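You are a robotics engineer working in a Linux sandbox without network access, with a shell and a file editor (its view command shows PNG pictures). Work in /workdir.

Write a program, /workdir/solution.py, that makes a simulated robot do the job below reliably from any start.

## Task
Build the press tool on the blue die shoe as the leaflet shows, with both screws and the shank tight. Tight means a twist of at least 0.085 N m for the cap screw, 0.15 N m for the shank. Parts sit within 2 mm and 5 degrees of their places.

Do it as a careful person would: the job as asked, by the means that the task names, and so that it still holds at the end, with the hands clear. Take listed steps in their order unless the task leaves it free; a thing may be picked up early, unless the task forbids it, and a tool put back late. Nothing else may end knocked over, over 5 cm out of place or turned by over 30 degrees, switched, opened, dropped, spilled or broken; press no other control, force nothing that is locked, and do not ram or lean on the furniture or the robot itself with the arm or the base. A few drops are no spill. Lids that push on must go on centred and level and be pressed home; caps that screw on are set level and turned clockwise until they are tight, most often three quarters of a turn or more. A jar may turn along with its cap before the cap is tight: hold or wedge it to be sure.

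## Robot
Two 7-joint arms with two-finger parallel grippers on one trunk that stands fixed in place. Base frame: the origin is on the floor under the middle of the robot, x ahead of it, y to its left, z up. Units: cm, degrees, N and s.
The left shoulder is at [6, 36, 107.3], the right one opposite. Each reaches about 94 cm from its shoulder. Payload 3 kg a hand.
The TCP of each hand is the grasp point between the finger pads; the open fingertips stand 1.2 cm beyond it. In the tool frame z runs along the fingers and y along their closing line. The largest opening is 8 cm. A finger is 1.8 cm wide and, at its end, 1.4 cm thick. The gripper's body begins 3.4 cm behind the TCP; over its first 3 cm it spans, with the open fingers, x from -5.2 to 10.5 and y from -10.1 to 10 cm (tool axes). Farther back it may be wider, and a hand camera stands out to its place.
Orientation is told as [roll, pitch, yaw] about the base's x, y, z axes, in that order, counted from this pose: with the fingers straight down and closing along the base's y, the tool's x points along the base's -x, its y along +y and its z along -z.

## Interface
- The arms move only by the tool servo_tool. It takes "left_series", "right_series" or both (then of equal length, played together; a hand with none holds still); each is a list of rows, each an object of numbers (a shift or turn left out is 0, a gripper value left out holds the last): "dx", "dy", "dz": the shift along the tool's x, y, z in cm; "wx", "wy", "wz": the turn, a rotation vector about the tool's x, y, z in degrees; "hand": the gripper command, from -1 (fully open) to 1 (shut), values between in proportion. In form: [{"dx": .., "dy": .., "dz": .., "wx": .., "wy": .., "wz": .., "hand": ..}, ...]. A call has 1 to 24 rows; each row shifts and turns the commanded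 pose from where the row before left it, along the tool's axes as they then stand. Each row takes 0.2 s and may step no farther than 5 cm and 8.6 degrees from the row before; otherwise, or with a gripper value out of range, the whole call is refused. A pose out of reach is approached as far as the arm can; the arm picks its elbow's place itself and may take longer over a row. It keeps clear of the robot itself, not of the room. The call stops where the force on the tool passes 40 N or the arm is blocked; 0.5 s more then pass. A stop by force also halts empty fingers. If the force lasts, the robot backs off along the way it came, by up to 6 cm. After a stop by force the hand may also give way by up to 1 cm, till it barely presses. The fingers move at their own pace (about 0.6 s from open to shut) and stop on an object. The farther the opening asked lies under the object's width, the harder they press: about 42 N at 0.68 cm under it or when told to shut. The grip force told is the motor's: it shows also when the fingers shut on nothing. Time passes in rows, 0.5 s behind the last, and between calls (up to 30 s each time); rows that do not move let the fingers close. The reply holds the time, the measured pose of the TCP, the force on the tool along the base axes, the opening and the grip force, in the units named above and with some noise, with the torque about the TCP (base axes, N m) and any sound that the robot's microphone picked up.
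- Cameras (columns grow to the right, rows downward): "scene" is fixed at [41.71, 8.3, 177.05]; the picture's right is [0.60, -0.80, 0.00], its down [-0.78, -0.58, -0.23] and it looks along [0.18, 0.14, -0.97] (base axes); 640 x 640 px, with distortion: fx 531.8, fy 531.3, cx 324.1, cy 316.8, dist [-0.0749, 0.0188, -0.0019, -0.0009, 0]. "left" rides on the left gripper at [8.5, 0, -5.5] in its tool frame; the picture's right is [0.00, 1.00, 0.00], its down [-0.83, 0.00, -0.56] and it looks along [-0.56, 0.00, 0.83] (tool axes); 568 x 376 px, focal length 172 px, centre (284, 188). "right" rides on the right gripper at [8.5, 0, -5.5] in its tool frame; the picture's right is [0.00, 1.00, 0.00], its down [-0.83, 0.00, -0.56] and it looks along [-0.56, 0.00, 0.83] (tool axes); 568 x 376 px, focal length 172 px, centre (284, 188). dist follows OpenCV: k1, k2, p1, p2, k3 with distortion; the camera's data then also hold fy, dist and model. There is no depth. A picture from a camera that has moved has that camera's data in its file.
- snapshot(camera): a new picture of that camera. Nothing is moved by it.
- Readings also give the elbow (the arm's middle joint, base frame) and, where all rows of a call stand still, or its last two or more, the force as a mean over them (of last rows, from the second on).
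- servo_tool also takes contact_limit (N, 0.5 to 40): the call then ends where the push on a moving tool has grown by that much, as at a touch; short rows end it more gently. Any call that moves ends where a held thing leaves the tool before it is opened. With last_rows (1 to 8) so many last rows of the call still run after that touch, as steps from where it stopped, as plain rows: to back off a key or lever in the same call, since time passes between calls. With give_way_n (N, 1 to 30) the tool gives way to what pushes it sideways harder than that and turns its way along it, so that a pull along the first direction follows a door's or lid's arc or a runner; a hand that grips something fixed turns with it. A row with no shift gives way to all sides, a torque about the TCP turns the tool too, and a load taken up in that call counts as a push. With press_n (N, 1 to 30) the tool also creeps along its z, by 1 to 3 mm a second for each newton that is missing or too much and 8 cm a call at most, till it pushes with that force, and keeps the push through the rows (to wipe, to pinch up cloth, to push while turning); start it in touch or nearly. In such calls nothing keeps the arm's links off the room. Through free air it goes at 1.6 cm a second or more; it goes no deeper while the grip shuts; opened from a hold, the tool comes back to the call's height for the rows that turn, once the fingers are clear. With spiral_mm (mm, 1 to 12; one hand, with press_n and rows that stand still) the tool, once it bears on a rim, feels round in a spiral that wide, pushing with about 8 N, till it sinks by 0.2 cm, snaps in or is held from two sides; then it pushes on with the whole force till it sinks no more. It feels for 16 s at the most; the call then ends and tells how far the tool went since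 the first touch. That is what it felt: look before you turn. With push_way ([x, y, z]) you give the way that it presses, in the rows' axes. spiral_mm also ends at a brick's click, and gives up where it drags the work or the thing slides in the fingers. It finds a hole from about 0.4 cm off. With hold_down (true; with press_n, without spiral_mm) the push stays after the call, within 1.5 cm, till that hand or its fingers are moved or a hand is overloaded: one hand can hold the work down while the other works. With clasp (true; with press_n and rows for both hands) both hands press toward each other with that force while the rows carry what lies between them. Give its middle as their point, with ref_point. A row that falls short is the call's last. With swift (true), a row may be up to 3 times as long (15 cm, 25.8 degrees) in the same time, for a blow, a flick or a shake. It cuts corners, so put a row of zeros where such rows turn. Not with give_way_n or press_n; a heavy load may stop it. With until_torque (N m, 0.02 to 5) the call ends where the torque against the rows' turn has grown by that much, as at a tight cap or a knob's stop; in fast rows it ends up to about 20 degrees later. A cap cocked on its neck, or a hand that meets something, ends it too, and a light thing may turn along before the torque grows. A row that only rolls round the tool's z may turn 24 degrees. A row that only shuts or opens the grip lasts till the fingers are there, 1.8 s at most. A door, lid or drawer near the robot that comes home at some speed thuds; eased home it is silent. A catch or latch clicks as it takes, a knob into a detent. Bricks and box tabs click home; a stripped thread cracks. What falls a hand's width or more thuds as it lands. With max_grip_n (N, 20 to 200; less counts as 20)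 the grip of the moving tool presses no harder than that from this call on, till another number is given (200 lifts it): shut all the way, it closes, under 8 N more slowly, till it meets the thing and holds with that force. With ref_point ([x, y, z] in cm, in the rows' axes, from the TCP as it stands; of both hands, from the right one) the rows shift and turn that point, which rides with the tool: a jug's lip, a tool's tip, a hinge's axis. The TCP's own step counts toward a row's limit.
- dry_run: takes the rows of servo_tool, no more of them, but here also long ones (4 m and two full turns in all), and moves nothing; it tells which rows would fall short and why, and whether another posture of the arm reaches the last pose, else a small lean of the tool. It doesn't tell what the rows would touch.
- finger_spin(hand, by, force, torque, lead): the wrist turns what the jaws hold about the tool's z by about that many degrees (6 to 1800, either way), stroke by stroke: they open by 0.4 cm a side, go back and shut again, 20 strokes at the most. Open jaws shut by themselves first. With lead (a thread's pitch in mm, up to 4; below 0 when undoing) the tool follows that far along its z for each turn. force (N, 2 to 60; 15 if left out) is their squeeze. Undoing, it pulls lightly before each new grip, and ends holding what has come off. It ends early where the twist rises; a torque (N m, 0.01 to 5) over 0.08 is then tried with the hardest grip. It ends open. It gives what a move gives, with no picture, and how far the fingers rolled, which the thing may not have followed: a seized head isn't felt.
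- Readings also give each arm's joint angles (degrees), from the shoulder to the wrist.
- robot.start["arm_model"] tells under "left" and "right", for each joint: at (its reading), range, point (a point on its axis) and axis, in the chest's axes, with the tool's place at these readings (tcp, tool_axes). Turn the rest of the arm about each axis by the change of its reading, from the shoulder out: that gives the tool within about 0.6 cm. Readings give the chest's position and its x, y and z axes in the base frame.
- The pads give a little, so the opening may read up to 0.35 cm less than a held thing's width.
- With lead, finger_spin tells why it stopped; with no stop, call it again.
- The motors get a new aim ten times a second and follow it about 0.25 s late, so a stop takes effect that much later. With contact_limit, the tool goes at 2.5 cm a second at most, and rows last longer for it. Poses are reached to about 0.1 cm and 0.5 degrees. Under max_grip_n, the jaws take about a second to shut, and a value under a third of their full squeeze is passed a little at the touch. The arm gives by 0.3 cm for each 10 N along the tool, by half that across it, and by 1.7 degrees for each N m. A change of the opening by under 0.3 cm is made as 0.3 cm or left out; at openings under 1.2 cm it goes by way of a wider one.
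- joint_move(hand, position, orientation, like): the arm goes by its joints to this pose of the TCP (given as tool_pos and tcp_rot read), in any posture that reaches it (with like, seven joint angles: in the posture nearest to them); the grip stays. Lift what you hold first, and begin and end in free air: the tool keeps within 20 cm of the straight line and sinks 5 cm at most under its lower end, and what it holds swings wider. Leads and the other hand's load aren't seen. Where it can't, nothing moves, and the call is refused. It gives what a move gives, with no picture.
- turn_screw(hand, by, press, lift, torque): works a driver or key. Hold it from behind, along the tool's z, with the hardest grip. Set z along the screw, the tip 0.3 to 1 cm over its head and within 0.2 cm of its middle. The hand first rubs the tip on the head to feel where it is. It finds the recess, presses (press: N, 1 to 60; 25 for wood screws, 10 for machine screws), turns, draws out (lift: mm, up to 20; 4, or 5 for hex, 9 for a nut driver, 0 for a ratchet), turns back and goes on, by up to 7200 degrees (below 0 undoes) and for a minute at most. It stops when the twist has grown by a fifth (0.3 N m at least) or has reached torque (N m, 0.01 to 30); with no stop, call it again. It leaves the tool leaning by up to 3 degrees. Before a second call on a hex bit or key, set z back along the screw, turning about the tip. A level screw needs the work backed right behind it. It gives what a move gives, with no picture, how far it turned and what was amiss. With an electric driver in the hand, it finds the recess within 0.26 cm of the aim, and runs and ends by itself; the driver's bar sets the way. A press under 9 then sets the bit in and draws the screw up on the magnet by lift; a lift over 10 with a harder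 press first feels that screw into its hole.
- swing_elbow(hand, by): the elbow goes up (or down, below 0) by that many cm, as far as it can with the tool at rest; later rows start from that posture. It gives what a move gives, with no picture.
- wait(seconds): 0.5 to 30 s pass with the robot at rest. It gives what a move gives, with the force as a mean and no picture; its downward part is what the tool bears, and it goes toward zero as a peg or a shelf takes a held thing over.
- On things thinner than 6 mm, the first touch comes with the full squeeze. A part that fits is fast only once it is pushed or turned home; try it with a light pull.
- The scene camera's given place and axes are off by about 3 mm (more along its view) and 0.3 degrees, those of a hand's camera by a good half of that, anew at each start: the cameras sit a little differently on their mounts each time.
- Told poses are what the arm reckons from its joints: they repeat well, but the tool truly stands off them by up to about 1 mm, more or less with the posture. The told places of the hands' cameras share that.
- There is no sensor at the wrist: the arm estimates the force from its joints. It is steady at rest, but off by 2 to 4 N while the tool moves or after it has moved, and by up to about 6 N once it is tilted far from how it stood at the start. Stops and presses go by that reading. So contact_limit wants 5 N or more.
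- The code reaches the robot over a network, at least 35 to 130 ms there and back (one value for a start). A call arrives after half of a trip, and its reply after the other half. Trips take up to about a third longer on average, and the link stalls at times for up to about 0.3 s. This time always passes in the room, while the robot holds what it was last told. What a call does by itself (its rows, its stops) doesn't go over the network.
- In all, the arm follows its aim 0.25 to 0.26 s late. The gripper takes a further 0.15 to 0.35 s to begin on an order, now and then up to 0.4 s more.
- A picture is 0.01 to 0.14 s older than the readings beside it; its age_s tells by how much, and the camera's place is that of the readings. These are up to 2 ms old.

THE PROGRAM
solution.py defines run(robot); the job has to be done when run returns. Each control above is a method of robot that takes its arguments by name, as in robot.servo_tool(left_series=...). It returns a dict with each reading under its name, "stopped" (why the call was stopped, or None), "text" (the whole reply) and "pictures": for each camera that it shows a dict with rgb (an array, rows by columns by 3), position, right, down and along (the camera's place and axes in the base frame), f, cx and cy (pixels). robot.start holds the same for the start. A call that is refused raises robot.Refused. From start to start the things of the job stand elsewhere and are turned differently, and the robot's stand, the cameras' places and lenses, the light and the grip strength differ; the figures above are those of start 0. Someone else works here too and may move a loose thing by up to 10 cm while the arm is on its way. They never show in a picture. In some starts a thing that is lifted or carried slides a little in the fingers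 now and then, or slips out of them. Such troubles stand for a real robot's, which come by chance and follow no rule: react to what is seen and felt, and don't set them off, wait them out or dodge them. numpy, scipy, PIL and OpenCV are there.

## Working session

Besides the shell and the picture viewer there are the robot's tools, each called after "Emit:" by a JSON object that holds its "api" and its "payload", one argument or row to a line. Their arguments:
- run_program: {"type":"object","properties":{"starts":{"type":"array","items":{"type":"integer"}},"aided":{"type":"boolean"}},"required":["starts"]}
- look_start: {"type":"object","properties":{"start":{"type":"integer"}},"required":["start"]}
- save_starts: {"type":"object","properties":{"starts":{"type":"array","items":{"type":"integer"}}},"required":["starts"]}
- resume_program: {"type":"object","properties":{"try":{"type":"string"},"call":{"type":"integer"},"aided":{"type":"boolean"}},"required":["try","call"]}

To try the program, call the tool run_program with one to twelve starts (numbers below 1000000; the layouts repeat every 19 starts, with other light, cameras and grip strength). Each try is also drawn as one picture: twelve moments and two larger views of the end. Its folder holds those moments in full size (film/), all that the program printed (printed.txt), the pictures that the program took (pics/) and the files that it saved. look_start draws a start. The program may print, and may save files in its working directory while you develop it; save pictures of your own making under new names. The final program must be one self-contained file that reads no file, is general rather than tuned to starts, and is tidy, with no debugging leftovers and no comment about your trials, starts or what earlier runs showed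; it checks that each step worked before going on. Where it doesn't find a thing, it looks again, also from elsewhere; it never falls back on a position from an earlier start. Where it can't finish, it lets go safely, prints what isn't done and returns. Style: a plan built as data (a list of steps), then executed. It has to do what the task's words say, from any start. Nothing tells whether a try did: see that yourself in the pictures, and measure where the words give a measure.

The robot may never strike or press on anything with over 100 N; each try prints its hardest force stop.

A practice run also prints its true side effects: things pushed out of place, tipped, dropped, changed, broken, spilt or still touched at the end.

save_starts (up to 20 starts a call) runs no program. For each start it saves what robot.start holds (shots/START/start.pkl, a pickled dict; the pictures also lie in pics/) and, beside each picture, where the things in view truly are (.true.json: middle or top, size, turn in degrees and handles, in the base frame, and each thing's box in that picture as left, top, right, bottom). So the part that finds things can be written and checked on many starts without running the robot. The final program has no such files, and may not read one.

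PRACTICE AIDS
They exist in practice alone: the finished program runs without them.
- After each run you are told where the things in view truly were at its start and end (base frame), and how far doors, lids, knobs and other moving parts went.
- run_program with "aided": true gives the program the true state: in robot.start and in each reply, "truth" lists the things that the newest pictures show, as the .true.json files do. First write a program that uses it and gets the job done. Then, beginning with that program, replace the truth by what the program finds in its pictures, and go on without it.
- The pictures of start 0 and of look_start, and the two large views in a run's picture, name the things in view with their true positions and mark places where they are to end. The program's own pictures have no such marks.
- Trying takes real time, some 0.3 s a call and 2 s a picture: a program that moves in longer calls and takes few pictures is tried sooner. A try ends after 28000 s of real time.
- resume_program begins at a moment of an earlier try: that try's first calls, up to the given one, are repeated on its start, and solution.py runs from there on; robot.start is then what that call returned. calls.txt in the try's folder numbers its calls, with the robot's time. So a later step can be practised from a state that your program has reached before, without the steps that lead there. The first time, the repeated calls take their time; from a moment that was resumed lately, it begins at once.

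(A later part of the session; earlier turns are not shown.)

```bash
cd /workdir && cat src/f_bench.py
```

```text
# ------------------------------------------------------------------------------ knowing the bench

PLATE_REST = TABLE + 1.4
TALLEST = TABLE + 13.2
HIGH = TABLE + 29.0
WALL_ROOM = 17.0    # how far the TCP and the wrist stay from the wall, for the forearm's sake


class Bench:
    """What stands where, and how the hands get about between it."""

    def __init__(self, robot):
        self.robot = robot
        self.hands = [Hand(robot, "left"), Hand(robot, "right")]
        self.chart = Chart()
        self.things = []
        self.leaflets = []
        self.shoe = None
        self.load = None    # the grasp of what a hand holds
        self.bare = None    # for each cell of the chart, how far the bare bench reaches around it
        self.wall = -50.0   # the y at which the bench ends on the right; this near until it has been seen

    def loose(self, kind):
        return [thing for thing in self.things if thing.kind is kind and not thing.built]

    def built(self, kind):
        return [thing for thing in self.things if thing.kind is kind and thing.built]

    def others(self, thing):
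        return [other for other in self.things if other is not thing
                and np.linalg.norm(other.pose.pos - thing.pose.pos) < 25]

    def shift(self, thing, pose):
        """Gives a thing a new pose, and what it holds goes along."""
        for other in self.things:
            if other.holder is thing:
                other.pose = pose @ thing.pose.inverse() @ other.pose
        thing.pose = pose

    def obstacles(self, but=()):
        return np.vstack([thing.pose.out(skin(thing.kind)) for thing in self.things if thing not in but]
                         + [leaflet_skin(pose) for pose in self.leaflets] + [np.zeros((0, 3))])

    def overview(self, aside=0.0):
        """Pictures of the whole bench from both hands and from the scene camera."""
        views = []
        for hand in sorted(self.hands, key=lambda h: h.aim.pos[2]):
            for x in (70, 54):
                self.travel(hand, Pose(np.array([x - aside, 2 + 24 * hand.sign + aside, HIGH]), tool_axes(0)), WIDEST)
                views.append(hand.look())
        return views, View(self.robot.snapshot(camera="scene")["pictures"]["scene"])

    def survey(self, aside=0.0):
        """Finds anew all that is not built in yet."""
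        views, scene = self.overview(aside)
        self.leaflets = find_leaflets(views + [scene], self.chart) or self.leaflets
        if self.shoe is None:
            for pose in find_boxes(views, SHOE, TABLE, self.chart)[:1]:
                self.shoe = Thing(SHOE, pose, built=True)
                self.things = [self.shoe] + [Thing(kind, pose @ upright(*place), True, self.shoe)
                                             for kind, place in SHOE_FIXINGS]
        green = (self.chart.paint(views, "green", TABLE)[0] > 0.5).astype(np.uint8)
        self.bare = cv2.distanceTransform(cv2.medianBlur(green, 5), cv2.DIST_L2, 3) * self.chart.cell
        self.wall = self.chart.xy[self.bare > 3, 1].min(initial=0) - 3
        self.things = [thing for thing in self.things if thing.built]
        for pose in find_boxes(views, BLOCK, TABLE, self.chart)[:1]:
            self.add_block(views, pose)
        self.add_plates(views)
        for kind in (BUSH, SPRING):
            poses = [pose for pose in find_blobs(views + [scene], kind) if not self.taken(pose.pos)]
            self.things += [Thing(kind, pose) for pose in poses[:2 - len(self.built(kind))]]
        for pose in find_blobs(views + [scene], DRIVER)[:1]:
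            view = max(views, key=lambda v: v.shows(pose.out(skin(STAND))).mean() ** 3 * v.scale(pose.pos))
            stand = Thing(STAND, search([view], STAND, pose, 2.0, range(0, 90, 3), [Thing(DRIVER, pose)]))
            self.things += [stand, Thing(DRIVER, stand.pose @ DRIVER_IN_STAND, holder=stand)]

    def taken(self, point):
        """Whether a known flat thing covers this place."""
        return any(thing.kind.box and (np.abs(thing.pose.into(point)[:2]) < np.divide(thing.kind.box, 2)).all()
                   for thing in self.things)

    def add_block(self, views, pose):
        def stocked(block):
            return [Thing(kind, block.pose @ upright(*place), holder=block) for kind, place in BLOCK_PLACES]

        def evidence(thing):
            return sum(edge_score([view], thing.kind, thing.pose, nudges, [thing.holder]).max() for view in near)

        near = sorted(views, key=lambda view: np.linalg.norm(view.camera.pos - pose.pos))[:2]
        nudges = np.array([(x, y, 0) for x in np.arange(-0.4, 0.5, 0.2) for y in np.arange(-0.4, 0.5, 0.2)])
        block = max((Thing(BLOCK, pose @ upright(0, 0, 0, yaw)) for yaw in (0, 180)),
                    key=lambda trial: sum(map(evidence, stocked(trial))))
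        self.things.append(block)
        for kind in (PILLAR, PUNCH, SCREW, SHANK):
            stock = sorted((thing for thing in stocked(block) if thing.kind is kind), key=evidence)
            self.things += stock[len(self.built(kind)):]

    def add_plates(self, views):
        def brightness(pose):
            points = pose.out([(x, y, 1.0) for x in (-5, -2.6, 0, 2.6, 5) for y in (-1, 1)])
            return np.median(np.concatenate([sample(view.hsv, view.project(points))[view.shows(points), 2]
                                             for view in views]))

        for kinds in ((BRIDGE,), (PUNCH_PLATE, STRIPPER)):
            kinds = [kind for kind in kinds if not self.built(kind)]
            if kinds:
                poses = [pose for pose in find_boxes(views, kinds[0], PLATE_REST, self.chart, 4)
                         if not self.taken(pose.pos)]
                self.things += [Thing(*pair) for pair in zip(kinds, sorted(poses[:len(kinds)], key=brightness))]

    def holder_for(self, kind):
        return next(iter(self.loose(STAND if kind is DRIVER else BLOCK)), None)

    def sockets(self, thing):
        """The poses of a thing in the free holes of the block or the stand that take it."""
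        holder = self.holder_for(thing.kind)
        holes = [DRIVER_IN_STAND] * (thing.kind is DRIVER) + [upright(*at) for kind, at in BLOCK_PLACES if kind is thing.kind]
        return [holder.pose @ hole for hole in holes if holder and all(
            other is thing or np.linalg.norm(other.pose.pos - holder.pose.out(hole.pos)) > 1
            for other in self.loose(thing.kind))]

    def room_at(self, spots, thing):
        """How far the bench is bare around each spot, but for the thing."""
        bare = sample(self.bare, (spots[:, :2] - self.chart.xy[0, 0]) / self.chart.cell)
        return np.minimum(bare, KDTree(self.obstacles([thing])[:, :2]).query(spots[:, :2])[0])

    def free_spots(self, thing):
        """A few places on the bare bench near the shoe, those with the most room first."""
        spots = self.chart.points(TABLE)[::6, ::6].reshape(-1, 3)
        room = self.room_at(spots, thing)
        away = np.linalg.norm((spots[:, :2] - [60, self.shoe.pose.pos[1]]) * [1, 0.6], axis=1)
        merit = np.where((room > 4) & (spots[:, 0] > 44), np.minimum(room, 10) - (away / 9) ** 2, -np.inf)
        found = []
        while len(found) < 4 and np.isfinite(merit.max()):
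            found.append(spots[merit.argmax()])
            merit[np.linalg.norm(spots - found[-1], axis=1) < 7] = -np.inf
        return found

    def load_of(self, hand):
        return self.load if self.load and self.load.hand is hand else None

    def headroom(self, hand, tools, floor=TABLE):
        """The least height of the TCP at which hand and load, placed like these tools, clear all things."""
        def cells(points):
            return tuple(np.clip(np.round(points[:, :2] + [0, 100]).astype(int), 0, 199).T)

        load = self.load_of(hand)
        points, heights = self.obstacles([load and load.thing]), np.full((200, 200), floor)
        np.maximum.at(heights, cells(points), points[:, 2])
        heights = cv2.dilate(heights, cv2.getStructuringElement(cv2.MORPH_ELLIPSE, (7, 7)))
        body = np.vstack([box_points(*box, 3) for box in HAND_BOXES + finger_boxes(0) + finger_boxes(6)])
        carried = load.hold.into(skin(load.thing.kind)) if load else np.zeros((0, 3))
        needs = []
        for tool in map(hand.within_reach, tools):
            parts = np.vstack([tool.out(body), tool.out(carried) - UP, arc(hand.wrist(tool) - 6 * UP, 4, 8)[0]])
            needs.append((heights[cells(parts)] - parts[:, 2]).max() + tool.pos[2])
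        return max(needs) + 1.5

    def travel(self, hand, goal, opening=None):
        """Up, over all that is or may be near the way, and down to the goal; an empty hand takes the opening."""
        start = hand.aim
        far = np.linalg.norm((goal.pos - start.pos)[:2]) > 10
        skewed = far and hand.skewed
        height = self.headroom(hand, [start] + hand.way(start, goal, 2, 10), TALLEST if far else TABLE)
        height = max(height + 5 * skewed, start.pos[2], goal.pos[2])
        if start.pos[2] < height - 0.1:
            hand.move(hand.within_reach(Pose(np.r_[start.pos[:2], height], start.axes), 0.2))
        if skewed:
            with suppress(self.robot.Refused):
                hand.unskew()
        over = [Pose(np.r_[goal.pos[:2], height], goal.axes)] * bool(goal.pos[2] < height - 0.1)
        hand.move(*over, goal, opening=None if self.load_of(hand) else opening)

    def parking(self, hand):
        """Where a hand waits: high up at its own side, the right one clear of the wall."""
        spot = (52, 56) if hand.sign > 0 else (58, self.wall + 22)
        return Pose(np.array([*spot, HIGH + 2]), tool_axes(0))

    def make_room(self, hand):
        other = self.hands[hand.sign > 0]
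        if np.linalg.norm(other.aim.pos - self.parking(other).pos) > 3:
            self.travel(other, self.parking(other))

    def apart(self, hand, point):
        """How far a point is from where the other hand waits."""
        return hand.sign * (point[1] - self.parking(self.hands[hand.sign > 0]).pos[1])

    def hand_for(self, point):
        """A hand that reaches the point with its fingers straight down, the nearer one if both do."""
        hand = max(self.hands, key=lambda hand: (
            self.apart(hand, point) > 25, min(hand.spare_reach(Pose(point, FINGERS_DOWN)), 2.5),
            -np.linalg.norm(hand.aim.pos - point)))
        self.make_room(hand)
        return hand

    def look_around(self, hand, tool, turns=(-90, 90)):
        """Pictures from the tool pose, or as near over it as there is room, with the wrist at each of the turns."""
        turns = sorted(turns, reverse=bool(hand.wound(hand.aim) > 0))
        tool = tool @ upright(0, 0, 0, hand.wound(tool) - turns[0])
        tool.pos[2] = max(tool.pos[2], self.headroom(hand, hand.roll(tool, turns[0] - turns[-1])))
        self.travel(hand, hand.within_reach(tool, 0.45), WIDEST)
        views = [hand.look()]
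        for angle in -np.diff(turns):
            hand.glide(hand.roll(hand.aim, angle, 18))
            views.append(hand.look())
        for view, sheet in product(views, map(leaflet_skin, self.leaflets)):
            ahead = sheet[view.camera.into(sheet)[:, 2] > 0.3]
            if view.shows(ahead).any():
                view.cover(ahead)
        return views

    def look_down(self, point):
        """Pictures from three sides, with the TCP of a hand at the point."""
        point = np.maximum(point, (0, self.wall + WALL_ROOM, 0))
        hand = self.hand_for(point)
        return self.look_around(hand, hand.within_reach(Pose(point, FINGERS_DOWN), 1.0), (-115, 0, 115))


# -------------------------------------------------------------------------------- choosing grips

LEANS = (0, 8, -8, 14, -14, 20, -20, 27, -27, -34, -42)
GAP = 0.8    # how much wider than a part the fingers open


@dataclass(eq=False)
class Grasp:
    hand: Hand
    thing: Thing
    hold: Pose                # the tool in the thing's frame
    tools: list               # the tool's poses where it takes the thing and at the goals
    cost: float
    first_hold: Pose = None   # the hold as it was when the fingers shut
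    misses: int = 0           # how often the thing has met a rim since


def tip_depth(lean):
    """How far over a face the TCP is when the fingertips just clear it."""
    return np.abs(heading(lean)) @ [1.2, 0.9, 0] + 0.13


def holds(kind, pose, lean):
    """The ways in which a tool with this lean may sit on a part as it stands or lies, with their costs."""
    usual = kind.grip + tip_depth(lean) - tip_depth(0)
    if kind.box:
        for x, z in product((0, -1.5, 1.5, -3, 3), np.unique(np.maximum(usual, tip_depth(lean) + [-1, 0, 0.25]))):
            yield 4 * abs(x) + 10 * (z - usual), Pose(np.array([x - 0.35, 0, z]), tool_axes(0, lean))
        return
    if pose.tilt < 15:
        yield 0, Pose(usual * UP, tool_axes(0, lean))
        return
    low, high, radius = kind.drums[-1]
    waist = high - min((high - low) / 2, 1.3)
    for along in np.arange(waist, min(waist - 0.1, low + 2.5), -1.6):
        spot = pose.out(along * UP) + max(tip_depth(lean) - radius, 0) * UP
        for yaw in bearing(pose.axes[:, 2]) + np.array([0, 180]):
            yield 0.5 * (waist - along), pose.inverse() @ Pose(spot, tool_axes(yaw, lean))


class Planner(Bench):
    """Chooses the hand and the grip for a thing."""

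    def __init__(self, robot):
        super().__init__(robot)
        self.failed = []    # (hand, tool pose) of each stance that has not worked

    def stance_cost(self, hand, tool, opening, points):
        """How awkward a tool pose is; infinite where it is out of reach or too near to something."""
        lean = 180 - tool.tilt
        if lean > 64 or abs(tool.axes[2, 1]) > 0.5:
            return np.inf
        spare = min(hand.spare_reach(tool), hand.spare_reach(tool.shifted(8 * UP)))
        twist, wrist = abs(hand.wound(tool)), hand.wrist(tool)
        apart = min(self.apart(hand, tool.pos), self.apart(hand, wrist))
        if spare < 0.45 or twist > 135 or apart < 23 or min(tool.pos[1], wrist[1]) < self.wall + WALL_ROOM:
            return np.inf
        fingers, body = hand_clearance(tool, opening, points, wrist)
        if fingers < 0.08 or body < 0.4:
            return np.inf
        failures = sum(other is hand and np.linalg.norm(tried.pos - tool.pos) < 1.2
                       and np.linalg.norm(tried.axes - tool.axes) < 0.4 for other, tried in self.failed)
        return (lean / 6 + 4 * max(1.5 - spare, 0) + (twist / 90) ** 2 + 0.1 * max(34 - apart, 0)
                + 12 * max(0.6 - fingers, 0) + 4 * max(1.6 - body, 0) + 10 * failures)

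    def best_stance(self, hand, thing, pose, hold, points=None):
        """The cheapest tool pose that holds the thing at pose, turned any way that it may be, with its cost."""
        points = self.obstacles([thing]) if points is None else points
        points = points[np.linalg.norm(points - pose.pos, axis=1) < 32]
        tools = [pose @ upright(0, 0, 0, yaw) @ hold for yaw in thing.kind.turns]
        return min(((self.stance_cost(hand, tool, thing.kind.width + GAP, points), tool) for tool in tools),
                   key=lambda stance: stance[0])

    def cheapest_grasp(self, things, goals):
        best = Grasp(None, None, None, [], np.inf)
        obstacles = {thing: self.obstacles([thing]) for thing in things}
        starts = [(thing, pose) for thing in things for pose in thing.ways_up]
        for lean, (thing, start), hand in product(LEANS, starts, self.hands):
            for cost, hold in holds(thing.kind, start, lean):
                tools = []
                for pose in [start, *goals]:
                    if cost + abs(lean) / 6 * (not tools) >= best.cost:
                        break
                    extra, tool = self.best_stance(hand, thing, pose, hold, obstacles[thing])
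                    cost, tools = cost + extra, tools + [tool]
                else:
                    best = min(best, Grasp(hand, thing, hold, tools, cost), key=lambda grasp: grasp.cost)
        return best if best.hand else None

    def plan_grasp(self, things, goals):
        """The best way to take one of the things and bring it to the goals without a new grip, or None."""
        for _ in range(8):
            grasp = self.cheapest_grasp(things, goals)
            if not grasp or all(tool.tilt > 165 for tool in grasp.tools):
                return grasp
            self.make_room(grasp.hand)
            for count in range(1, len(grasp.tools) + 1):
                if not grasp.hand.reaches(grasp.tools[:count]):
                    self.failed.append((grasp.hand, grasp.tools[count - 1]))
                    break
            else:
                return grasp
        return None

    def resting_places(self, thing):
        """Poses on the bare bench from which a thing can be taken anew: standing, else lying handily."""
        kind, spots = thing.kind, self.free_spots(thing)
        if kind.stands:
            yield from (resting(kind, spot, yaw) for spot, yaw in product(spots, (-90, 0) if kind.box else (0,)))
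        if kind.box:
            return
        if kind.stands:
            yield from (resting(kind, spot, yaw, 24) for spot, yaw in product(spots, (0, -60, 60)))
        points, lies = self.obstacles([thing]), []
        for spot, yaw in product(spots, range(0, 360, 30)):
            pose = resting(kind, spot, yaw, lying_tilt(kind))
            tool = pose @ next(holds(kind, pose, LEANS[-1]))[1]
            lies.append((min(self.stance_cost(hand, tool, WIDEST, points) for hand in self.hands), pose))
        yield from (pose for cost, pose in sorted(lies, key=lambda lie: lie[0])[:6] if np.isfinite(cost))

    def pushes(self, thing, points):
        """Level shifts that would bring a thing to where a hand takes it with ease, best first."""
        def cost_after(shift):
            pose = thing.pose.shifted(shift)
            return min(20, *[self.best_stance(hand, thing, pose, hold, points)[0]
                             for hand in self.hands for _, hold in holds(thing.kind, pose, 0)])

        lengthwise, steps = bearing(thing.pose.axes[:, 0 if thing.kind.box else 2]), np.arange(1, 16)[:, None]
        shifts = np.array([steps * heading(lengthwise + angle) for angle in range(0, 360, 15)])
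        middles = thing.middle + shifts.reshape(-1, 3)
        free = has_room(thing.kind, middles, np.tile(thing.pose.axes, (len(middles), 1, 1)), self.others(thing))
        shifts = shifts[:, 2::3][np.logical_and.accumulate(free.reshape(shifts.shape[:2]), 1)[:, 2::3]]
        room = np.minimum(self.room_at(thing.middle + shifts, thing), 6)
        return shifts[np.argsort([cost_after(shift) + 0.2 * np.linalg.norm(shift) for shift in shifts] - room)]

    def plan_push(self, thing):
        """A hand, the poses through which its shut fingertips push a thing into the open, and the thing's shift."""
        body, points = thing.pose.out(skin(thing.kind)), self.obstacles([thing])
        points = points[np.linalg.norm(points - thing.middle, axis=1) < 40]
        with_body, under = np.vstack([points, body]), np.r_[thing.middle[:2], max(body[:, 2].min(), TABLE)]
        for shift in self.pushes(thing, points):
            way, plans = unit(shift), []
            rear = under + ((body - under) @ way).min() * way
            for hand, yaw, lean, aside in product(self.hands, range(0, 360, 90), LEANS, (0, -0.7, 0.7)):
                tool = Pose(rear + aside * np.cross(UP, way) + tip_depth(lean) * UP, tool_axes(bearing(way) + yaw, lean))
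                path = [tool.shifted(by) for by in np.linspace(-(2 + abs(lean) / 40) * way, shift - 1.2 * way, 8)]
                cost = 3 * abs(aside) + self.stance_cost(hand, path[0], 0, with_body)
                if np.isfinite(cost):
                    plans.append((cost, hand, path))
            for _, hand, path in sorted(plans, key=lambda plan: plan[0]):
                if all(np.isfinite(self.stance_cost(hand, tool, 0, points)) for tool in path[1:]):
                    return hand, path, shift
        raise Trouble(f"the {thing.kind.name} cannot be reached where it is")
```

```bash
cd /workdir && cat src/e_arm.py src/h_screws.py src/i_plan.py; cat dev/wrap.py dev/inject.py dev/lg.sh
```

```text
# ---------------------------------------------------------------------------------------- moving

# The hand without its fingers, as (lowest corner, highest corner) in the tool frame.
HAND_BOXES = [((-2.0, -10.2, -6), (2.0, 10.2, -3.4)), ((-3.2, -10.4, -10.5), (3.2, 10.4, -6)),
              ((-5.25, -1.7, -8.5), (-2.9, 1.7, -4.4)), ((7.0, -1.3, -8), (10.6, 1.3, -4.7)),
              ((2, -0.6, -10), (7, 0.6, -7))]
WIDEST = 8.0
NOTCH = 6      # the turn between two readings of the torque
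INWARD = 25    # the first joint's reading less the third's, with the upper arm pointing at the work


def hand_clearance(tool, opening, points, wrist):
    """How near the fingers, and the rest of the hand and wrist, come to the points and the bench."""
    def gap(boxes, near):
        low, high = np.array(boxes).transpose(1, 0, 2)[:, :, None]
        local = tool.into(near)
        return np.linalg.norm(np.maximum(np.maximum(low - local, local - high), 0), axis=2).min(initial=9.0)

    def lowest(boxes):
        return tool.pos[2] + (np.array(boxes) * tool.axes[2]).min(1).sum(1).min()

    fingers = finger_boxes(opening)
    balls = [(tool.out([0, 0, -12]), 5.0), (tool.out([0, 0, -17]), 6.0), (wrist, 7.0)]
    return gap(fingers, points[points[:, 2] > lowest(fingers) - 0.05]) * (lowest(fingers) > TABLE), min(
        gap(HAND_BOXES, points), lowest(HAND_BOXES) - TABLE,
        *[np.linalg.norm(points - middle, axis=1).min(initial=middle[2] - TABLE) - radius for middle, radius in balls])


class Hand:
    """One arm with its gripper and camera."""

    def __init__(self, robot, side):
        self.robot, self.side = robot, side
        self.sign = 1 if side == "left" else -1
        self.reply = robot.start
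        model = robot.start["arm_model"][side]
        joints = np.array(model["point"], float)
        self.shoulder = joints[1] + robot.start["chest position"]
        self.arm_length = np.linalg.norm(joints[3] - joints[1]) + np.linalg.norm(joints[4] - joints[3])
        to_tool, last_axis = np.array(model["tcp"]) - joints[5], np.array(model["axis"][6])
        self.wrist_back = abs(to_tool @ last_axis)
        self.wrist_aside = np.linalg.norm(np.cross(to_tool, last_axis))
        self.aim = self.pose
        self.camera_in_tool = self.pose.inverse() @ View(robot.start["pictures"][side]).told
        self.mount = np.zeros(6)

    def read(self, name):
        return np.array(self.reply[f"{self.side}_{name}"], float)

    @property
    def pose(self):
        turned = Rotation.from_euler("xyz", self.read("tcp_rot"), degrees=True).as_matrix()
        return Pose(self.read("tool_pos"), turned @ FINGERS_DOWN)

    @property
    def opening(self):
        return float(self.read("grip_width"))

    def wrist(self, tool):
        """Where the wrist is when it lies as near to the shoulder as it can."""
        toward = unit(tool.into(self.shoulder) * [1, 1, 0])
        return tool.out(self.wrist_aside * toward - self.wrist_back * UP)

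    def spare_reach(self, tool):
        return self.arm_length - np.linalg.norm(self.wrist(tool) - self.shoulder)

    def within_reach(self, tool, spare=0.8):
        """The pose, drawn level toward the shoulder as far as the arm needs it."""
        for _ in range(3):
            tool = tool.shifted(max(spare - self.spare_reach(tool), 0) * unit((self.shoulder - tool.pos) * [1, 1, 0]))
        return tool

    def easy_yaw(self, point):
        """The yaw at which the last joint is in the middle of its range."""
        return bearing(point - self.shoulder) - 55 * self.sign

    def yaw_of(self, tool):
        easy = self.easy_yaw(tool.pos)
        return easy + wrap(bearing(tool.axes[:, 1]) - 90 - easy)

    def wound(self, tool):
        """How far the last joint is from the middle of its range."""
        return self.yaw_of(tool) - self.easy_yaw(tool.pos)

    @property
    def skewed(self):
        """Whether the shoulder has wandered so far that the elbow may swing out."""
        angles = self.read("joint angles")
        return abs(angles[0] - angles[2] - INWARD) > 20

    def unskew(self):
        """Brings the shoulder back, with the tool at rest in free air."""
        like, facing = self.read("joint angles"), -self.sign * bearing(self.pose.pos - self.shoulder)
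        like[1] *= np.cos(np.radians(like[2]))
        like[[0, 2, 4]] = (facing + INWARD) / 2, (facing - INWARD) / 2, 0
        self.reply = self.robot.joint_move(hand=self.side, position=self.read("tool_pos").tolist(),
                                           orientation=self.read("tcp_rot").tolist(), like=like.tolist())
        self.aim = self.pose
        self.check_arrival()

    def way(self, start, end, step, swing=8.0):
        """Poses along a straight line, turning the way that the last joint allows."""
        yaws = self.yaw_of(start), self.yaw_of(end)
        first, last = turn([0, 0, -yaws[0]]) @ start.axes, turn([0, 0, -yaws[1]]) @ end.axes
        tip = turn_of(first.T @ last)
        count = int(np.ceil(max(np.linalg.norm(end.pos - start.pos) / step,
                                (abs(yaws[1] - yaws[0]) + np.linalg.norm(tip)) / swing, 1)))
        return [Pose(start.pos + t * (end.pos - start.pos),
                     turn([0, 0, yaws[0] + t * (yaws[1] - yaws[0])]) @ first @ turn(t * tip))
                for t in np.arange(1, count + 1) / count]

    def series(self, poses, opening=None):
        """The rows that lead from the aim through the poses."""
        changes = [a.inverse() @ b for a, b in zip([self.aim] + poses, poses)]
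        grip = {} if opening is None else {"hand": float(np.clip(1 - 2 * opening / WIDEST, -1, 1))}
        return {f"{self.side}_series": [
            dict(zip(("dx", "dy", "dz", "wx", "wy", "wz"), np.round([*change.pos, *turn_of(change.axes)], 5).tolist()),
                 **grip) for change in changes]}

    def follow(self, poses, opening=None, **options):
        """Plays the poses as rows; gives the reason of a stop, if any."""
        for begin in range(0, len(poses), 24):
            self.reply = self.robot.servo_tool(**self.series(poses[begin:begin + 24], opening), **options)
            self.aim = self.pose if self.reply["stopped"] else poses[begin:begin + 24][-1]
            if self.reply["stopped"]:
                return self.reply["stopped"]
        return None

    def glide(self, poses, opening=None):
        """Follows poses that lie in free air."""
        self.follow(poses + poses[-1:], opening)
        self.check_arrival()

    def check_arrival(self):
        stopped = self.reply["stopped"]
        if stopped or np.linalg.norm(self.pose.pos - self.aim.pos) > 1.2:
            self.aim = self.pose
            raise Trouble(f"the {self.side} arm did not get there: {(stopped or 'it fell short').split(';')[0]}")

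    def reaches(self, goals):
        """Whether the arm would get to the last goal by way of the others, coming to each from above."""
        poses = [self.aim]
        for goal in goals:
            poses += [self.within_reach(pose, 2) for pose in self.way(poses[-1], goal.shifted(10 * UP), 99, 55)]
            poses.append(goal)
        verdict = self.robot.dry_run(**self.series(poses[1:]))["text"]
        return not re.search(rf"short: row [\d, ]*\b{len(poses) - 1}\b", verdict)

    def move(self, *goals, step=4.0, opening=None, point=(0, 0, 0)):
        """Goes through free air, and learns by how much the arm misses its aim at that tool point."""
        poses = [self.aim]
        for goal in goals:
            poses += poses[1:][-1:] + [self.within_reach(pose, 0.2) for pose in self.way(poses[-1], goal, step)]
        poses[-1:] = self.way(poses[-2], poses[-1], 1.5, 4.0)
        self.glide(poses[1:], opening)
        axes = self.aim.axes @ turn(0.25 * turn_of(self.aim.axes.T @ self.pose.axes))
        self.aim = Pose(0.6 * self.aim.out(point) + 0.4 * self.pose.out(point) - axes @ point, axes)

    def settle(self, goal):
        """Creeps level till the readings agree with the goal."""
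        for _ in range(6):
            miss, twist = (goal.pos - self.pose.pos) * [1, 1, 0], turn_of(goal.axes @ self.pose.axes.T) * UP
            if np.linalg.norm(miss) < 0.03 and abs(twist[2]) < 0.35:
                break
            self.follow([Pose(self.aim.pos + 0.8 * miss, turn(0.8 * twist) @ self.aim.axes)])

    def back_off(self, by, step=0.7):
        """Draws back from where it has pressed or turned, and takes its aim from where it comes to rest."""
        self.follow(self.way(self.aim, self.aim.shifted(by), step))
        self.aim = self.pose

    def feel(self, *goals, limit=7.0, step=0.3):
        """Goes slowly by the goals till the push has grown by limit; tells whether it touched."""
        legs = zip((self.aim,) + goals, goals)
        return bool(self.follow([pose for leg in legs for pose in self.way(*leg, step)], contact_limit=limit))

    def roll(self, start, angle, rate=22.0):
        """Poses from start that only turn about the tool's z."""
        count = int(np.ceil(abs(angle) / rate))
        return [start @ upright(0, 0, 0, angle * k / count) for k in range(count + 1)]

    def twist(self, pivot, angle):
        """Turns clockwise about the vertical through pivot; gives the torque that resists."""
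        self.follow([upright(*pivot, -angle) @ upright(*pivot).inverse() @ self.aim])
        return self.read("ft_torque")[2]

    def idle_torque(self, pivot):
        """What the torque reads while nothing resists."""
        return np.mean([self.twist(pivot, way * NOTCH) for way in (-1, -1, 1, 1) * 2])

    def wind(self, pivot, notches, torque, count):
        """Turns notch by notch till the mean of count readings is over the torque; tells whether it came to that."""
        readings = []
        for _ in range(notches):
            readings.append(self.twist(pivot, NOTCH))
            if len(readings) >= count and np.mean(readings[-count:]) > torque:
                return True
        return False

    def fingers(self, opening):
        """Opens or shuts the fingers, from a little higher up where they rub."""
        for _ in range(3):
            if not self.follow([self.aim] * 2, opening):
                return
            self.back_off(0.2 * UP)

    def look(self):
        self.reply = self.robot.wait(seconds=0.5)
        return View(self.robot.snapshot(camera=self.side)["pictures"][self.side], self)

    def calibrate(self, views, shoe):
        """Finds how the camera sits on the hand from the shoe and the fingers; gives the shoe's pose."""
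        def shoe_at(x, number):
            return Pose(shoe.pos + x[6:9] + x[10:].reshape(-1, 3)[number], turn([0, 0, x[9]]) @ shoe.axes)

        def misses(x):
            parts = [0.6 * x / slack]
            for number, points, on_shoe, pixels, across, weight in found:
                view = views[number]
                view.remount(x[:6])
                seen = view.project((shoe_at(x, number) if on_shoe else view.tool).out(points))
                parts.append(((seen - pixels) * across).sum(1) * weight)
            return np.concatenate(parts)

        shoe = Pose(np.r_[shoe.pos[:2], TABLE], shoe.axes)
        shoes = [refine([view], SHOE, shoe, (1, 1, 0.3, 0, 0, 3), search([view], SHOE, shoe, 1.3, range(-3, 4)))[0]
                 for view in views]
        slack = np.array([0.18, 0.18, 0.22] + [0.15] * 3 + [1, 1, 0.06, 2] + [0.03] * 3 * len(views))
        x = np.r_[self.mount, np.zeros(len(slack) - 6)]
        for finger_reach in (0, 0, 3, 2, 1.5):
            found = []
            for number, (view, pose) in enumerate(zip(views, shoes)):
                view.remount(x[:6])
                points, tangents = seen_outline(view, SHOE, pose)
                found.append((number, pose.into(points), True, *view.edges(points, tangents, 2)))
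                if finger_reach:
                    points, tangents = finger_outline(view.opening)
                    found.append((number, points, False, *view.edges(
                        view.tool.out(points), tangents @ view.tool.axes.T, finger_reach, masked=False)))
            x = least_squares(misses, x, loss="soft_l1", f_scale=0.3, max_nfev=10).x
            shoes = [shoe_at(x, number) for number in range(len(views))]
        if np.mean(np.abs(misses(x)) < 0.7) < 0.8:
            raise Trouble(f"the pictures of the {self.side} camera do not agree")
        self.mount = x[:6]
        return Pose(np.r_[shoes[0].pos[:2], TABLE], shoes[0].axes)


# -------------------------------------------------------------------------------------- screwing

STROKE = 280.0
PITCH = {SCREW: 0.1, SHANK: 0.15}
TIGHT = {SCREW: 0.22, SHANK: 0.16}    # N m, with room for the noise of the readings
SOCKET_DEPTH = 0.4


class Builder(Fitter):
    """Adds what turns: the screws, the shank and the hex driver."""

    def at_seat(self, seat):
        place = self.shoe.pose @ seat.on(SHOE)
        return min(self.built(seat.kind), key=lambda thing: np.linalg.norm(thing.pose.pos - place.pos))

    def square(self, guide):
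        """Nudges the bridge, with all that is screwed to it, till it sits truly over the guide."""
        seat, ends = Seat(BRIDGE, 0, guide, 0), [(-PILLAR_X, 0, 0), (PILLAR_X, 0, 0)]
        top = self.built(BRIDGE)[0].pose.out(BRIDGE.height * UP)
        hand, tool = self.hand_for(top), None
        for tolerance in (0.08, 0.08, 0.11, 0.15):
            views = self.look_around(hand, Pose(top + 5 * UP, FINGERS_DOWN))
            bridge, goal = self.sight_built(views, BRIDGE), self.sight_seat(views, seat)[0]
            if np.linalg.norm(bridge.out(ends) - goal.out(ends), axis=1).max() < tolerance:
                return
            tool = tool or min((bridge @ Pose((BRIDGE.height + 0.4) * UP, tool_axes(yaw)) for yaw in (0, 180)),
                               key=lambda grip: abs(hand.yaw_of(grip) - hand.easy_yaw(top)))
            self.travel(hand, tool.shifted(3 * UP), BRIDGE.width + 1.3)
            hand.feel(tool, limit=8, step=0.5)
            hand.fingers(0)
            tool = goal @ bridge.inverse() @ Pose(np.r_[hand.pose.pos[:2], tool.pos[2]], hand.pose.axes)
            hand.settle(tool)
            hand.fingers(BRIDGE.width + 1.3)
            hand.back_off(3 * UP)
        raise Trouble(f"the bridge does not sit truly over the {guide.name}")

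    def straddle(self, seat):
        """Sets open fingers round the head of a screw or the shank, ready for a stroke; gives the hand."""
        kind, bridge = seat.kind, self.built(BRIDGE)[0]
        grip = [seat.x, 0, BRIDGE.height + (1.5 if kind is SCREW else 2.2)]
        hand = self.hand_for(bridge.pose.out(grip))
        axes = tool_axes(hand.easy_yaw(bridge.pose.out(grip)) + STROKE / 2)
        self.travel(hand, Pose(bridge.pose.out(grip) + 4 * UP, axes), kind.width + 1.0)
        start = Pose(self.sight_built([hand.look()], BRIDGE).out(grip), axes)
        touched = hand.feel(start.shifted(3.5 * UP), start, limit=8, step=0.5)
        if touched and hand.pose.pos[2] > start.pos[2] + 0.3:
< truncated lines 295-305 >
...kind.width + 1.0)
        hand.back_off(4 * UP)
        if not self.sight_seated(hand, thing, seat, way):
            if kind is SCREW:
                self.square(PUNCH_PLATE)
            raise Trouble(f"{seat} has not gone down")

    def tighten_by_hand(self, seat):
        hand = self.straddle(seat)
        idle = hand.idle_torque(hand.aim.pos)
        hand.fingers(0)
        hand.follow(hand.roll(hand.aim, STROKE - 20 * NOTCH, 12))
        tight = hand.wind(hand.aim.pos, 20, idle + TIGHT[seat.kind], 8)
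        hand.fingers(seat.kind.width + 1.0)
        hand.back_off(4 * UP)
        if not tight:
            raise Trouble(f"{seat} is not tight yet")

    def swing_range(self, pose):
        """The tool poses, clockwise, through which the load can be turned at that pose without a break."""
        hand, thing = self.load.hand, self.load.thing
        points, runs = self.obstacles([thing]), [[]]
        tools = [pose @ upright(0, 0, 0, yaw) @ self.load.hold for yaw in range(0, 360, NOTCH)]
        for tool in sorted(tools, key=hand.yaw_of, reverse=True):
            if np.isfinite(self.stance_cost(hand, tool, thing.kind.width, points)):
                runs[-1].append(tool)
            else:
                runs.append([])
        longest = max(runs, key=len)
        return longest[max(len(longest) - 30, 0) // 2:][:30]

    def tighten(self, seat):
        """Sets the hex driver into a screw's head and turns it till the screw is tight."""
        def socket(screw):
            return screw.pose.shifted((SCREW.height - SOCKET_DEPTH) * UP)

        def aim(views):
            thing.pose = self.sight_built(views, BRIDGE) @ upright(seat.x, 0, BRIDGE.height - SCREW.drums[-1][0])
            thing.pose = self.sight(views, thing, 0.06) or thing.pose
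            return [socket(thing)]

        thing = self.at_seat(seat)
        if not self.load or len(self.swing_range(socket(thing))) < 16:
            self.return_driver()
            grasp = self.plan_grasp(self.to_hand(DRIVER), [socket(screw) for screw in self.built(SCREW)])
            if not grasp:
                raise Trouble("no grip is found for the hex driver")
            self.take(grasp)
        hand = self.load.hand
        for _ in HOPS:
            tools = self.swing_range(socket(thing)) or self.load.tools[-1:]
            tool = self.bring(tools[0], SOCKET_DEPTH, aim)[0]
            self.stance, pivot = None, tool.out(self.load.hold.inverse().pos)
            idle = hand.idle_torque(pivot)
            hand.feel(tool.shifted(0.6 * UP), tool.shifted(-0.3 * UP), limit=15, step=0.2)
            tight = hand.wind(pivot, len(tools) - 1, idle + TIGHT[SCREW], 4)
            for _ in range(3 * tight):
                hand.twist(pivot, -NOTCH)
            hand.back_off(2 * UP)
            self.check_grip()
            self.load.misses = 0 if tight else self.load.misses + 1
            if tight:
                return
        self.return_driver()
        raise Trouble(f"the hex driver has not tightened {seat}")

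    def return_driver(self):
        """Gets the hex driver into its stand, turned as it was if it can be."""
        for _ in range(4):
            driver = self.to_hand(DRIVER)[0]
            if driver.holder:
                return
            stances = [(socket, socket @ self.load.hold) for socket in self.sockets(driver) if self.load]
            if stances and self.stance_cost(self.load.hand, stances[0][1], DRIVER.width, self.obstacles([driver])) < 20:
                self.put_down(*stances[0])
            else:
                self.set_aside(driver)
            self.recover()
        raise Trouble("the hex driver is not in its stand")

    def clear_hands(self):
        if self.load:
            self.set_aside(self.load.thing)
        for hand in self.hands:
            self.make_room(hand)


# -------------------------------------------------------------------------------------- the plan

def both(kind, x, *details):
    return [Seat(kind, side * x, *details) for side in (-1, 1)]


STACK = [*both(PILLAR, PILLAR_X, SHOE, 1.9), *both(BUSH, PUNCH_X, SHOE, 0.9), Seat(STRIPPER, 0, PILLAR, 5.8),
         *both(SPRING, PILLAR_X, PILLAR, 5.0, (0, 1.0)), Seat(PUNCH_PLATE, 0, PILLAR, 2.0),
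         *both(PUNCH, PUNCH_X, PUNCH_PLATE, 4.7, (0.3, 1.3)), Seat(BRIDGE, 0, PUNCH_PLATE, 0.9)]
SCREWS = both(SCREW, SCREW_X, BRIDGE, 1.85, (0, 0.7))
TOP = Seat(SHANK, 0, BRIDGE, 0.45)

PLAN = [
    ("find the parts", Builder.find_all),
    ("measure the cameras", Builder.calibrate),
    *[(f"fetch each far {kind.name}", Builder.gather, kind) for kind in (BUSH, SPRING)],
    *[(f"put in {seat}", Builder.fit, seat) for seat in STACK + SCREWS],
    ("line up the bridge", Builder.square, PUNCH_PLATE),
    *[(f"run down {seat}", Builder.run_down, seat) for seat in SCREWS],
    *[(f"tighten {seat}", Builder.tighten, seat) for seat in SCREWS],
    ("put the hex driver back", Builder.return_driver),
    (f"put in {TOP}", Builder.fit, TOP),
    (f"run down {TOP}", Builder.run_down, TOP),
    (f"tighten {TOP}", Builder.tighten_by_hand, TOP),
    ("square up the tool", Builder.square, SHOE),
    ("take the hands away", Builder.clear_hands),
]
ATTEMPTS = 7


def attempt(builder, name, action, *details):
    """Carries out a step, again after each trouble; tells whether it is done."""
    builder.surveyed = False
    for _ in range(ATTEMPTS):
        try:
            builder.recover()
            action(builder, *details)
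            return True
        except (Trouble, builder.robot.Refused) as trouble:
            print(f"{name}: {trouble}")
    return False


def run(robot):
    builder = Builder(robot)
    for number, step in enumerate(PLAN):
        if not attempt(builder, *step):
            with suppress(Trouble, robot.Refused):
                builder.clear_hands()
            print("Not done:", "; ".join(name for name, *_ in PLAN[number:-1] or PLAN[-1:]))
            return
    print("The press tool is built.")

# ===== development wrapper =====
import pickle as _pk, traceback as _tb, sys as _sys, builtins as _bi
np.set_printoptions(precision=2, suppress=True, linewidth=200)
_LOG = []; _FITS = []; _STEPS = []; _STATE = {'n': 0, 't': 0, 'truth': [], 'views': {}, 'b': None}
def log(*a): _LOG.append('%d t%.0f ' % (_STATE['n'], _STATE['t']) + ' '.join(str(x) for x in a))
def print(*a): log('PRINT', *a); _bi.print(_STATE['n'], *a)
def ps(p): return '%s yaw %.1f tilt %s' % (p.pos, p.yaw, np.round(np.degrees(p.axes[:2, 2]), 1))
def step(b, name):
    _STATE['b'] = b; log('STEP', name)
    _STEPS.append(dict(name=name, n=_STATE['n'], things=[(t.kind.name, t.pose.pos, t.pose.axes, t.built) for t in b.things], leaflets=[(p.pos, p.axes) for p in b.leaflets], mounts=[h.mount for h in b.hands]))
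_attempt = attempt
def attempt(b, name, *a):
    step(b, name); return _attempt(b, name, *a)
def _truth(kind, near, truth=None):
    t = [t for t in (truth or _STATE['truth']) if t['name'].endswith(kind.name)]
    return min(t, key=lambda t: np.linalg.norm(near - t['centre'])) if t else None
def _err(kind, p, truth=None):
    mid = p.out([0, 0, kind.height / 2]); t = _truth(kind, mid, truth)
    return 'TRUE err %s y%s t%s' % (mid - t['centre'], t['yaw'], t['tilt']) if t else ''
class _Spy:
    def __init__(s, r): s._r = r; s.start = r.start; s.Refused = r.Refused
    def __getattr__(s, name):
        def f(**k):
            _STATE['n'] += 1
            o = getattr(s._r, name)(**k)
            _STATE['t'] = o.get('time_s', _STATE['t'])
            if name == 'snapshot':
                _STATE['truth'] = o.get('truth', [])
                for p in o['pictures'].values(): p['n'] = _STATE['n']
            elif name == 'wait': pass
            elif name == 'dry_run': log('dry', o['text'][:150].replace('\n', ' '))
            elif 'time_s' in o:
                h = k.get('hand') or ('left' if 'left_series' in k else 'right')
                extra = [l.split(';')[0].replace('the force on the tool changed by as much as was asked', 'touch') for l in o['text'].split('\n') if l.split(':')[0] not in s.start and 'joints allow' not in l and 'stops so far' not in l and 'mean force' not in l]
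                who = '<'.join([fr.name for fr in _tb.extract_stack()[-8:-1][::-1] if fr.name not in ('glide', '_move2', '_feel2', 'follow', 'f', 'run', '<module>')][:2])
                log('   ', who, h[0], *['%s=%s' % (a[:7], b) for a, b in k.items() if 'series' not in a and a not in ('hand', 'push_way', 'like', 'position', 'orientation')], o[h + '_tool_pos'], o[h + '_tcp_rot'], 'F', o[h + '_contact_force'], 'Tz', o[h + '_ft_torque'][2], 'w', o[h + '_grip_width'], o[h + '_finger_force'], 'ey %.0f J%d/%d/%d' % (o[h + '_elbow'][1], *o[h + '_joint angles'][:3]), '!!' if extra else '', *extra)
            return o
        return f
_vi = View.__init__
def _vinit(s, picture, *a, **k):
    _vi(s, picture, *a, **k); s.n = picture.get('n', 0); s.truth = _STATE['truth']; _keep(s)
View.__init__ = _vinit
def _keep(v):
    _STATE['views'][v.n] = dict(png=cv2.imencode('.png', v.rgb.astype(np.uint8))[1], free=cv2.imencode('.png', v.free)[1], cam=(v.camera.pos, v.camera.axes), told=(v.told.pos, v.told.axes),
        tool=getattr(v, 'tool', None) and (v.tool.pos, v.tool.axes), focal=v.focal, centre=v.centre, dist=v.dist, opening=getattr(v, 'opening', None), truth=v.truth)
_refine = refine
def refine(views, kind, pose, slack, *a, **k):
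    p, s = _refine(views, kind, pose, slack, *a, **k)
    who = _sys._getframe(1).f_code.co_name; k = {**dict(zip(('start', 'others', 'frame'), a)), **k}
    r = p
    if who == 'check_load': p, pose = views[-1].tool @ p, views[-1].tool @ pose
    if who not in ('find_boxes', 'locate', '<listcomp>', 'support'):
        who = who + '<' + _sys._getframe(2).f_code.co_name
        _FITS.append(dict(n=[v.n for v in views], kind=kind.name, who=who, prior=(pose.pos, pose.axes), pose=(p.pos, p.axes), s=s, slack=slack, others=[(t.kind.name, t.pose.pos, t.pose.axes) for t in k.get('others', ())]))
        log('fit', who, kind.name, [v.n for v in views], ps(p), 'moved', p.pos - pose.pos, 'sup %.2f' % s, _err(kind, p, views[-1].truth))
    return r, s
_locate = locate
def locate(views, kind, near, spread, others, guesses=()):
    F = _locate(views, kind, near, spread, others, guesses); T = [t for v in views for t in v.truth]
    _LOCS.append(dict(n=[v.n for v in views], kind=kind.name, near=near, spread=spread, others=[(t.kind.name, t.pose.pos, t.pose.axes, t.built) for t in others], guesses=[(g.pos, g.axes) for g in guesses]))
    for v in views: _keep(v); _FITS.append(dict(n=[v.n], kind=kind.name, who='locate', pose=(F[0][1].pos, F[0][1].axes), s=F[0][0]))
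    log('LOCATE', kind.name, [v.n for v in views], 'spread', spread, 'score %.2f' % F[0][0], F[0][1].out([0, 0, kind.height / 2]), 'tilt %.0f' % F[0][1].tilt, _err(kind, F[0][1], T))
    return F
_slide = find_slide
def find_slide(views, kind, held, down, knocked):
    p = _slide(views, kind, held, down, knocked); _SLIDES.append(dict(n=[v.n for v in views], kind=kind.name, held=(held.pos, held.axes), down=down))
    log('SLID' if p is not held else 'held', kind.name, p.pos - held.pos, turn_of(p.axes @ held.axes.T), _err(kind, views[-1].tool @ p, views[-1].truth))
    return p
_LOCS = []; _SLIDES = []
_move = Hand.move
def _move2(s, *goals, **k):
    _move(s, *goals, **k)
    if 'point' in k: _STATE['goal'] = goals[-1], k['point']; _LOG[-1] += ' MISS %s' % (s.pose.out(k['point']) - goals[-1].out(k['point']))[:2]
Hand.move = _move2
_feel = Hand.feel
def _feel2(s, *goals, **k):
    r = _feel(s, *goals, **k)
    if k.get('step') == 0.12: g, pt = _STATE['goal']; _LOG[-1] += ' INMISS %s' % (s.pose.out(pt) - g.out(pt))[:2]
    return r
Hand.feel = _feel2
_take = Fitter.take
def _take2(s, g):
    log('PLAN', g.thing.kind.name, g.hand.side, 'cost %.1f' % g.cost, *['%s yaw %.0f lean %.0f' % (t.pos, g.hand.yaw_of(t), np.degrees(np.arcsin(-t.axes[2, 0]))) for t in g.tools]); return _take(s, g)
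Fitter.take = _take2
def _verdict(robot):
    b = _STATE['b']; T = [t for c in ('scene', 'left', 'right') for t in robot.snapshot(camera=c).get('truth', [])]
    if not T or not b.shoe: return
    shoe = upright(*np.round(b.shoe.pose.pos), -90); out = []
    for seat in STACK + SCREWS + [TOP]:
        mid = Thing(seat.kind, shoe @ seat.on(SHOE)).middle - {SCREW: 0.65, SHANK: 0.45}.get(seat.kind, 0) * UP; t = _truth(seat.kind, mid, T)
        out.append('%s%s' % (seat.kind.name.split()[-1][:2], '?' if not t else '%.1f' % np.linalg.norm(mid - t['centre']) + ('/%d' % t['tilt'] if t['tilt'] > 1 else '') + ('y%d' % wrap(t['yaw'] + 90, 180) if seat.kind.box else '')))
    print('END', *out)
def _wrapped(body):
    def run(robot):
        spy = _Spy(robot)
        try: body(spy); _verdict(spy)
        except Exception: log(_tb.format_exc()); print(_tb.format_exc()[-400:])
        open('log.txt', 'w').write('\n'.join(_LOG) + '\n')
        _pk.dump(dict(fits=_FITS, views=_STATE['views'], steps=_STEPS, locs=_LOCS, slides=_SLIDES), open('log.pkl', 'wb'))
    return run
_run = run
run = _wrapped(_run)

# ===== practice only: lets go of some parts on the way, to exercise the recovery =====
_CHANCE = {'guide pillar': .15, 'die bush': .1, 'die spring': .15, 'stripper plate': .4, 'punch plate': .4, 'punch': .3, 'clamp bridge': .4, 'cap screw': .2, 'hex driver': .6, 'shank': .6}
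class _Butter:
    def __init__(s, r):
        s._r = r; s.start = r.start; s.Refused = r.Refused; s.left = {}
        s.rng = np.random.default_rng(int(abs(r.start['left_tool_pos'][0] * 1000)))
    def __getattr__(s, name): return getattr(s._r, name)
    def servo_tool(s, **k):
        b = _STATE['b']; load = b and b.load; key = load and load.hand.side + '_series'
        if load and key in k and any(f.name == 'glide' for f in _tb.extract_stack()):
            name = _STEPS[-1]['name'] if load.thing.kind is not DRIVER else 'driver'
            if name not in s.left: s.left[name] = int(s.rng.integers(2, 45)) if s.rng.random() < _CHANCE[load.thing.kind.name] else -1
            n, rows = s.left[name], k[key]; s.left[name] -= len(rows)
            if 0 <= n < len(rows):
                n = min(n, 20); opened = {'hand': 1 - (load.thing.kind.width + 0.5) / 4}
                s._r.servo_tool(**{key: rows[:n] + [{**r, **opened} for r in (rows[n:] + [{'dx': 0}] * 3)[:3]]})
                _STATE['n'] += 1
                o = dict(s._r.servo_tool(**{key: [{'hand': 1}] * 2})); o['stopped'] = 'DROP'; return o
        return s._r.servo_tool(**k)
_run2 = run
def run(robot): _run2(_Butter(robot))
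_print = print
def print(*a): _print(*[str(x).replace('put in the ', '').replace('arm did not get there: ', '') for x in a])
#!/bin/bash
# lg.sh run from to [grep pattern] : log lines by my call number
awk -v a=$2 -v b=$3 '$1>=a&&$1<=b' /workdir/runs/$1/log.txt | grep -E "${4:-.}" | sed -E 's/ tilt \[-?0\. +-?0\.\]//; s/, /,/g; s/ +/ /g; s/ ey -?[0-9]+( J[-0-9\/]+)?//; s/ t[0-9]+ / /; s/stopped in row ([0-9]+) \([a-z ]+\)/r\1/' | cut -c1-${W:-230}
```

```bash
cd /workdir && W=200 dev/lg.sh 027_start38 415 470 'PRINT|LOCATE|PLAN|STEP|DROP|SLID'; echo ----; W=200 dev/lg.sh 027_start49 400 520 'PRINT|LOCATE|PLAN|STEP|DROP|SLID'; echo ---; W=200 dev/lg.sh 027_start53 40 150 'PRINT|LOCATE|PLAN|STEP|DROP|SLID'
```

```text
424 PRINT left punch: the left DROP
436 LOCATE punch [430,433,436] spread 16.0 score 0.38 [49.52 11.19 82.49] tilt 168 TRUE err [-16.48 2.69 1.79] y-37.0 t0
445 LOCATE punch [439,442,445] spread 3.0 score 0.24 [44.82 12.41 74.47] tilt 86 TRUE err [-21.18 3.91 -6.23] y-37.0 t0
455 LOCATE punch [449,452,455] spread 3.0 score 0.28 [44.07 17.52 77.44] tilt 100 TRUE err [-21.93 9.02 -3.26] y-37.0 t0
465 LOCATE punch [459,462,465] spread 3.0 score 0.23 [47.8 11.23 86.12] tilt 93 TRUE err [-18.2 2.73 5.42] y-37.0 t0
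----
403 STEP put in the left punch
403 PLAN punch left cost 0.0 [70.72 35.48 80.3 ] yaw -54 lean -0 [65.92 3.43 84.05] yaw -80 lean -0
428 PRINT left punch: the left DROP
440 LOCATE punch [434,437,440] spread 16.0 score 0.51 [50.31 3.42 84.79] tilt 137 TRUE err [-15.59 0.02 3.99] y-56.0 t0
451 LOCATE punch [445,448,451] spread 3.0 score 0.48 [51.43 -0.47 85.85] tilt 128 TRUE err [-14.47 -3.87 5.05] y-56.0 t0
460 LOCATE punch [454,457,460] spread 3.0 score 0.37 [44.67 9.62 74.47] tilt 86 TRUE err [-21.23 6.22 -6.33] y-56.0 t0
470 LOCATE punch [464,467,470] spread 3.0 score 0.66 [68.16 5.69 77.09] tilt 104 TRUE err [ 2.26 2.29 -3.71] y-56.0 t0
480 LOCATE punch [474,477,480] spread 34 score 0.28 [65.94 3.53 88.7 ] tilt 0 TRUE err [0.04 0.13 7.9 ] y-56.0 t0
489 LOCATE punch [483,486,489] spread 3.0 score 0.61 [68.12 6.08 76.81] tilt 100 TRUE err [ 2.22 2.68 -3.99] y-56.0 t0
500 LOCATE punch [494,497,500] spread 3.0 score 0.27 [44.63 18.67 74. ] tilt 89 TRUE err [-21.47 -15.53 -3.3 ] y-74.0 t0
509 LOCATE punch [503,506,509] spread 3.0 score 0.24 [44.75 13.65 74.47] tilt 86 TRUE err [-21.15 10.25 -6.33] y-56.0 t0
509 PRINT left punch: the punch cannot be reached where it is
509 PRINT left punch: the punch cannot be reached where it is
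509 PRINT left punch: the punch cannot be reached where it is
509 PRINT left punch: the punch cannot be reached where it is
509 PRINT left punch: the punch cannot be reached where it is
509 PRINT left punch: the punch cannot be reached where it is
511 PRINT Not done: left punch; right punch; clamp bridge; left cap screw; right cap screw; line up the bridge; run down the left cap screw; run down the right cap screw; tighten the left cap screw; t
514 PRINT END pi0.0 pi0.0 bu0.0 bu3.0 pl0.0/180y0 sp0.0 sp0.0 pl0.0y0 pu0.1 pu2.9 br24.3y-10 sc25.7 sc32.8 sh26.0
---
61 PRINT left guide pillar: the left DROP
74 LOCATE guide pillar [68,71,74] spread 16.0 score 0.64 [48.93 6.92 74.7 ] tilt 90 TRUE err [-7.07 8.72 -4.3 ] y124.0 t0
83 LOCATE guide pillar [77,80,83] spread 3.0 score 0.62 [48.89 6.85 74.7 ] tilt 90 TRUE err [-7.11 8.65 -4.3 ] y124.0 t0
94 LOCATE guide pillar [88,91,94] spread 3.0 score 0.25 [37.26 0.8 81.47] tilt 129 TRUE err [-18.74 2.6 2.47] y124.0 t0
105 LOCATE guide pillar [99,102,105] spread 3.0 score 0.50 [56. -1.81 80.9 ] tilt 0 TRUE err [ 0. -0.01 1.9 ] y124.0 t0
115 LOCATE guide pillar [109,112,115] spread 34 score 0.43 [56.02 -1.8 83.48] tilt 0 TRUE err [ 0.02 -0. 4.48] y124.0 t0
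124 LOCATE guide pillar [118,121,124] spread 3.0 score 0.49 [55.97 -1.81 80.9 ] tilt 0 TRUE err [-0.03 -0.01 1.9 ] y124.0 t0
135 LOCATE guide pillar [129,132,135] spread 3.0 score 0.41 [34.27 14.42 73.91] tilt 90 TRUE err [-11.93 -8.98 -5.39] y-89.0 t0
146 LOCATE guide pillar [140,143,146] spread 3.0 score 0.32 [52.63 21.11 76.29] tilt 87 TRUE err [ 6.43 -2.29 -3.01] y-89.0 t0
146 PRINT left guide pillar: the guide pillar cannot be reached where it is
146 PRINT left guide pillar: the guide pillar cannot be reached where it is
146 PRINT left guide pillar: the guide pillar cannot be reached where it is
146 PRINT left guide pillar: the guide pillar cannot be reached where it is
146 PRINT left guide pillar: the guide pillar cannot be reached where it is
146 PRINT left guide pillar: the guide pillar cannot be reached where it is
150 PRINT Not done: left guide pillar; right guide pillar; left die bush; right die bush; stripper plate; left die spring; right die spring; punch plate; left punch; right punch; clamp bridge; left ca
```

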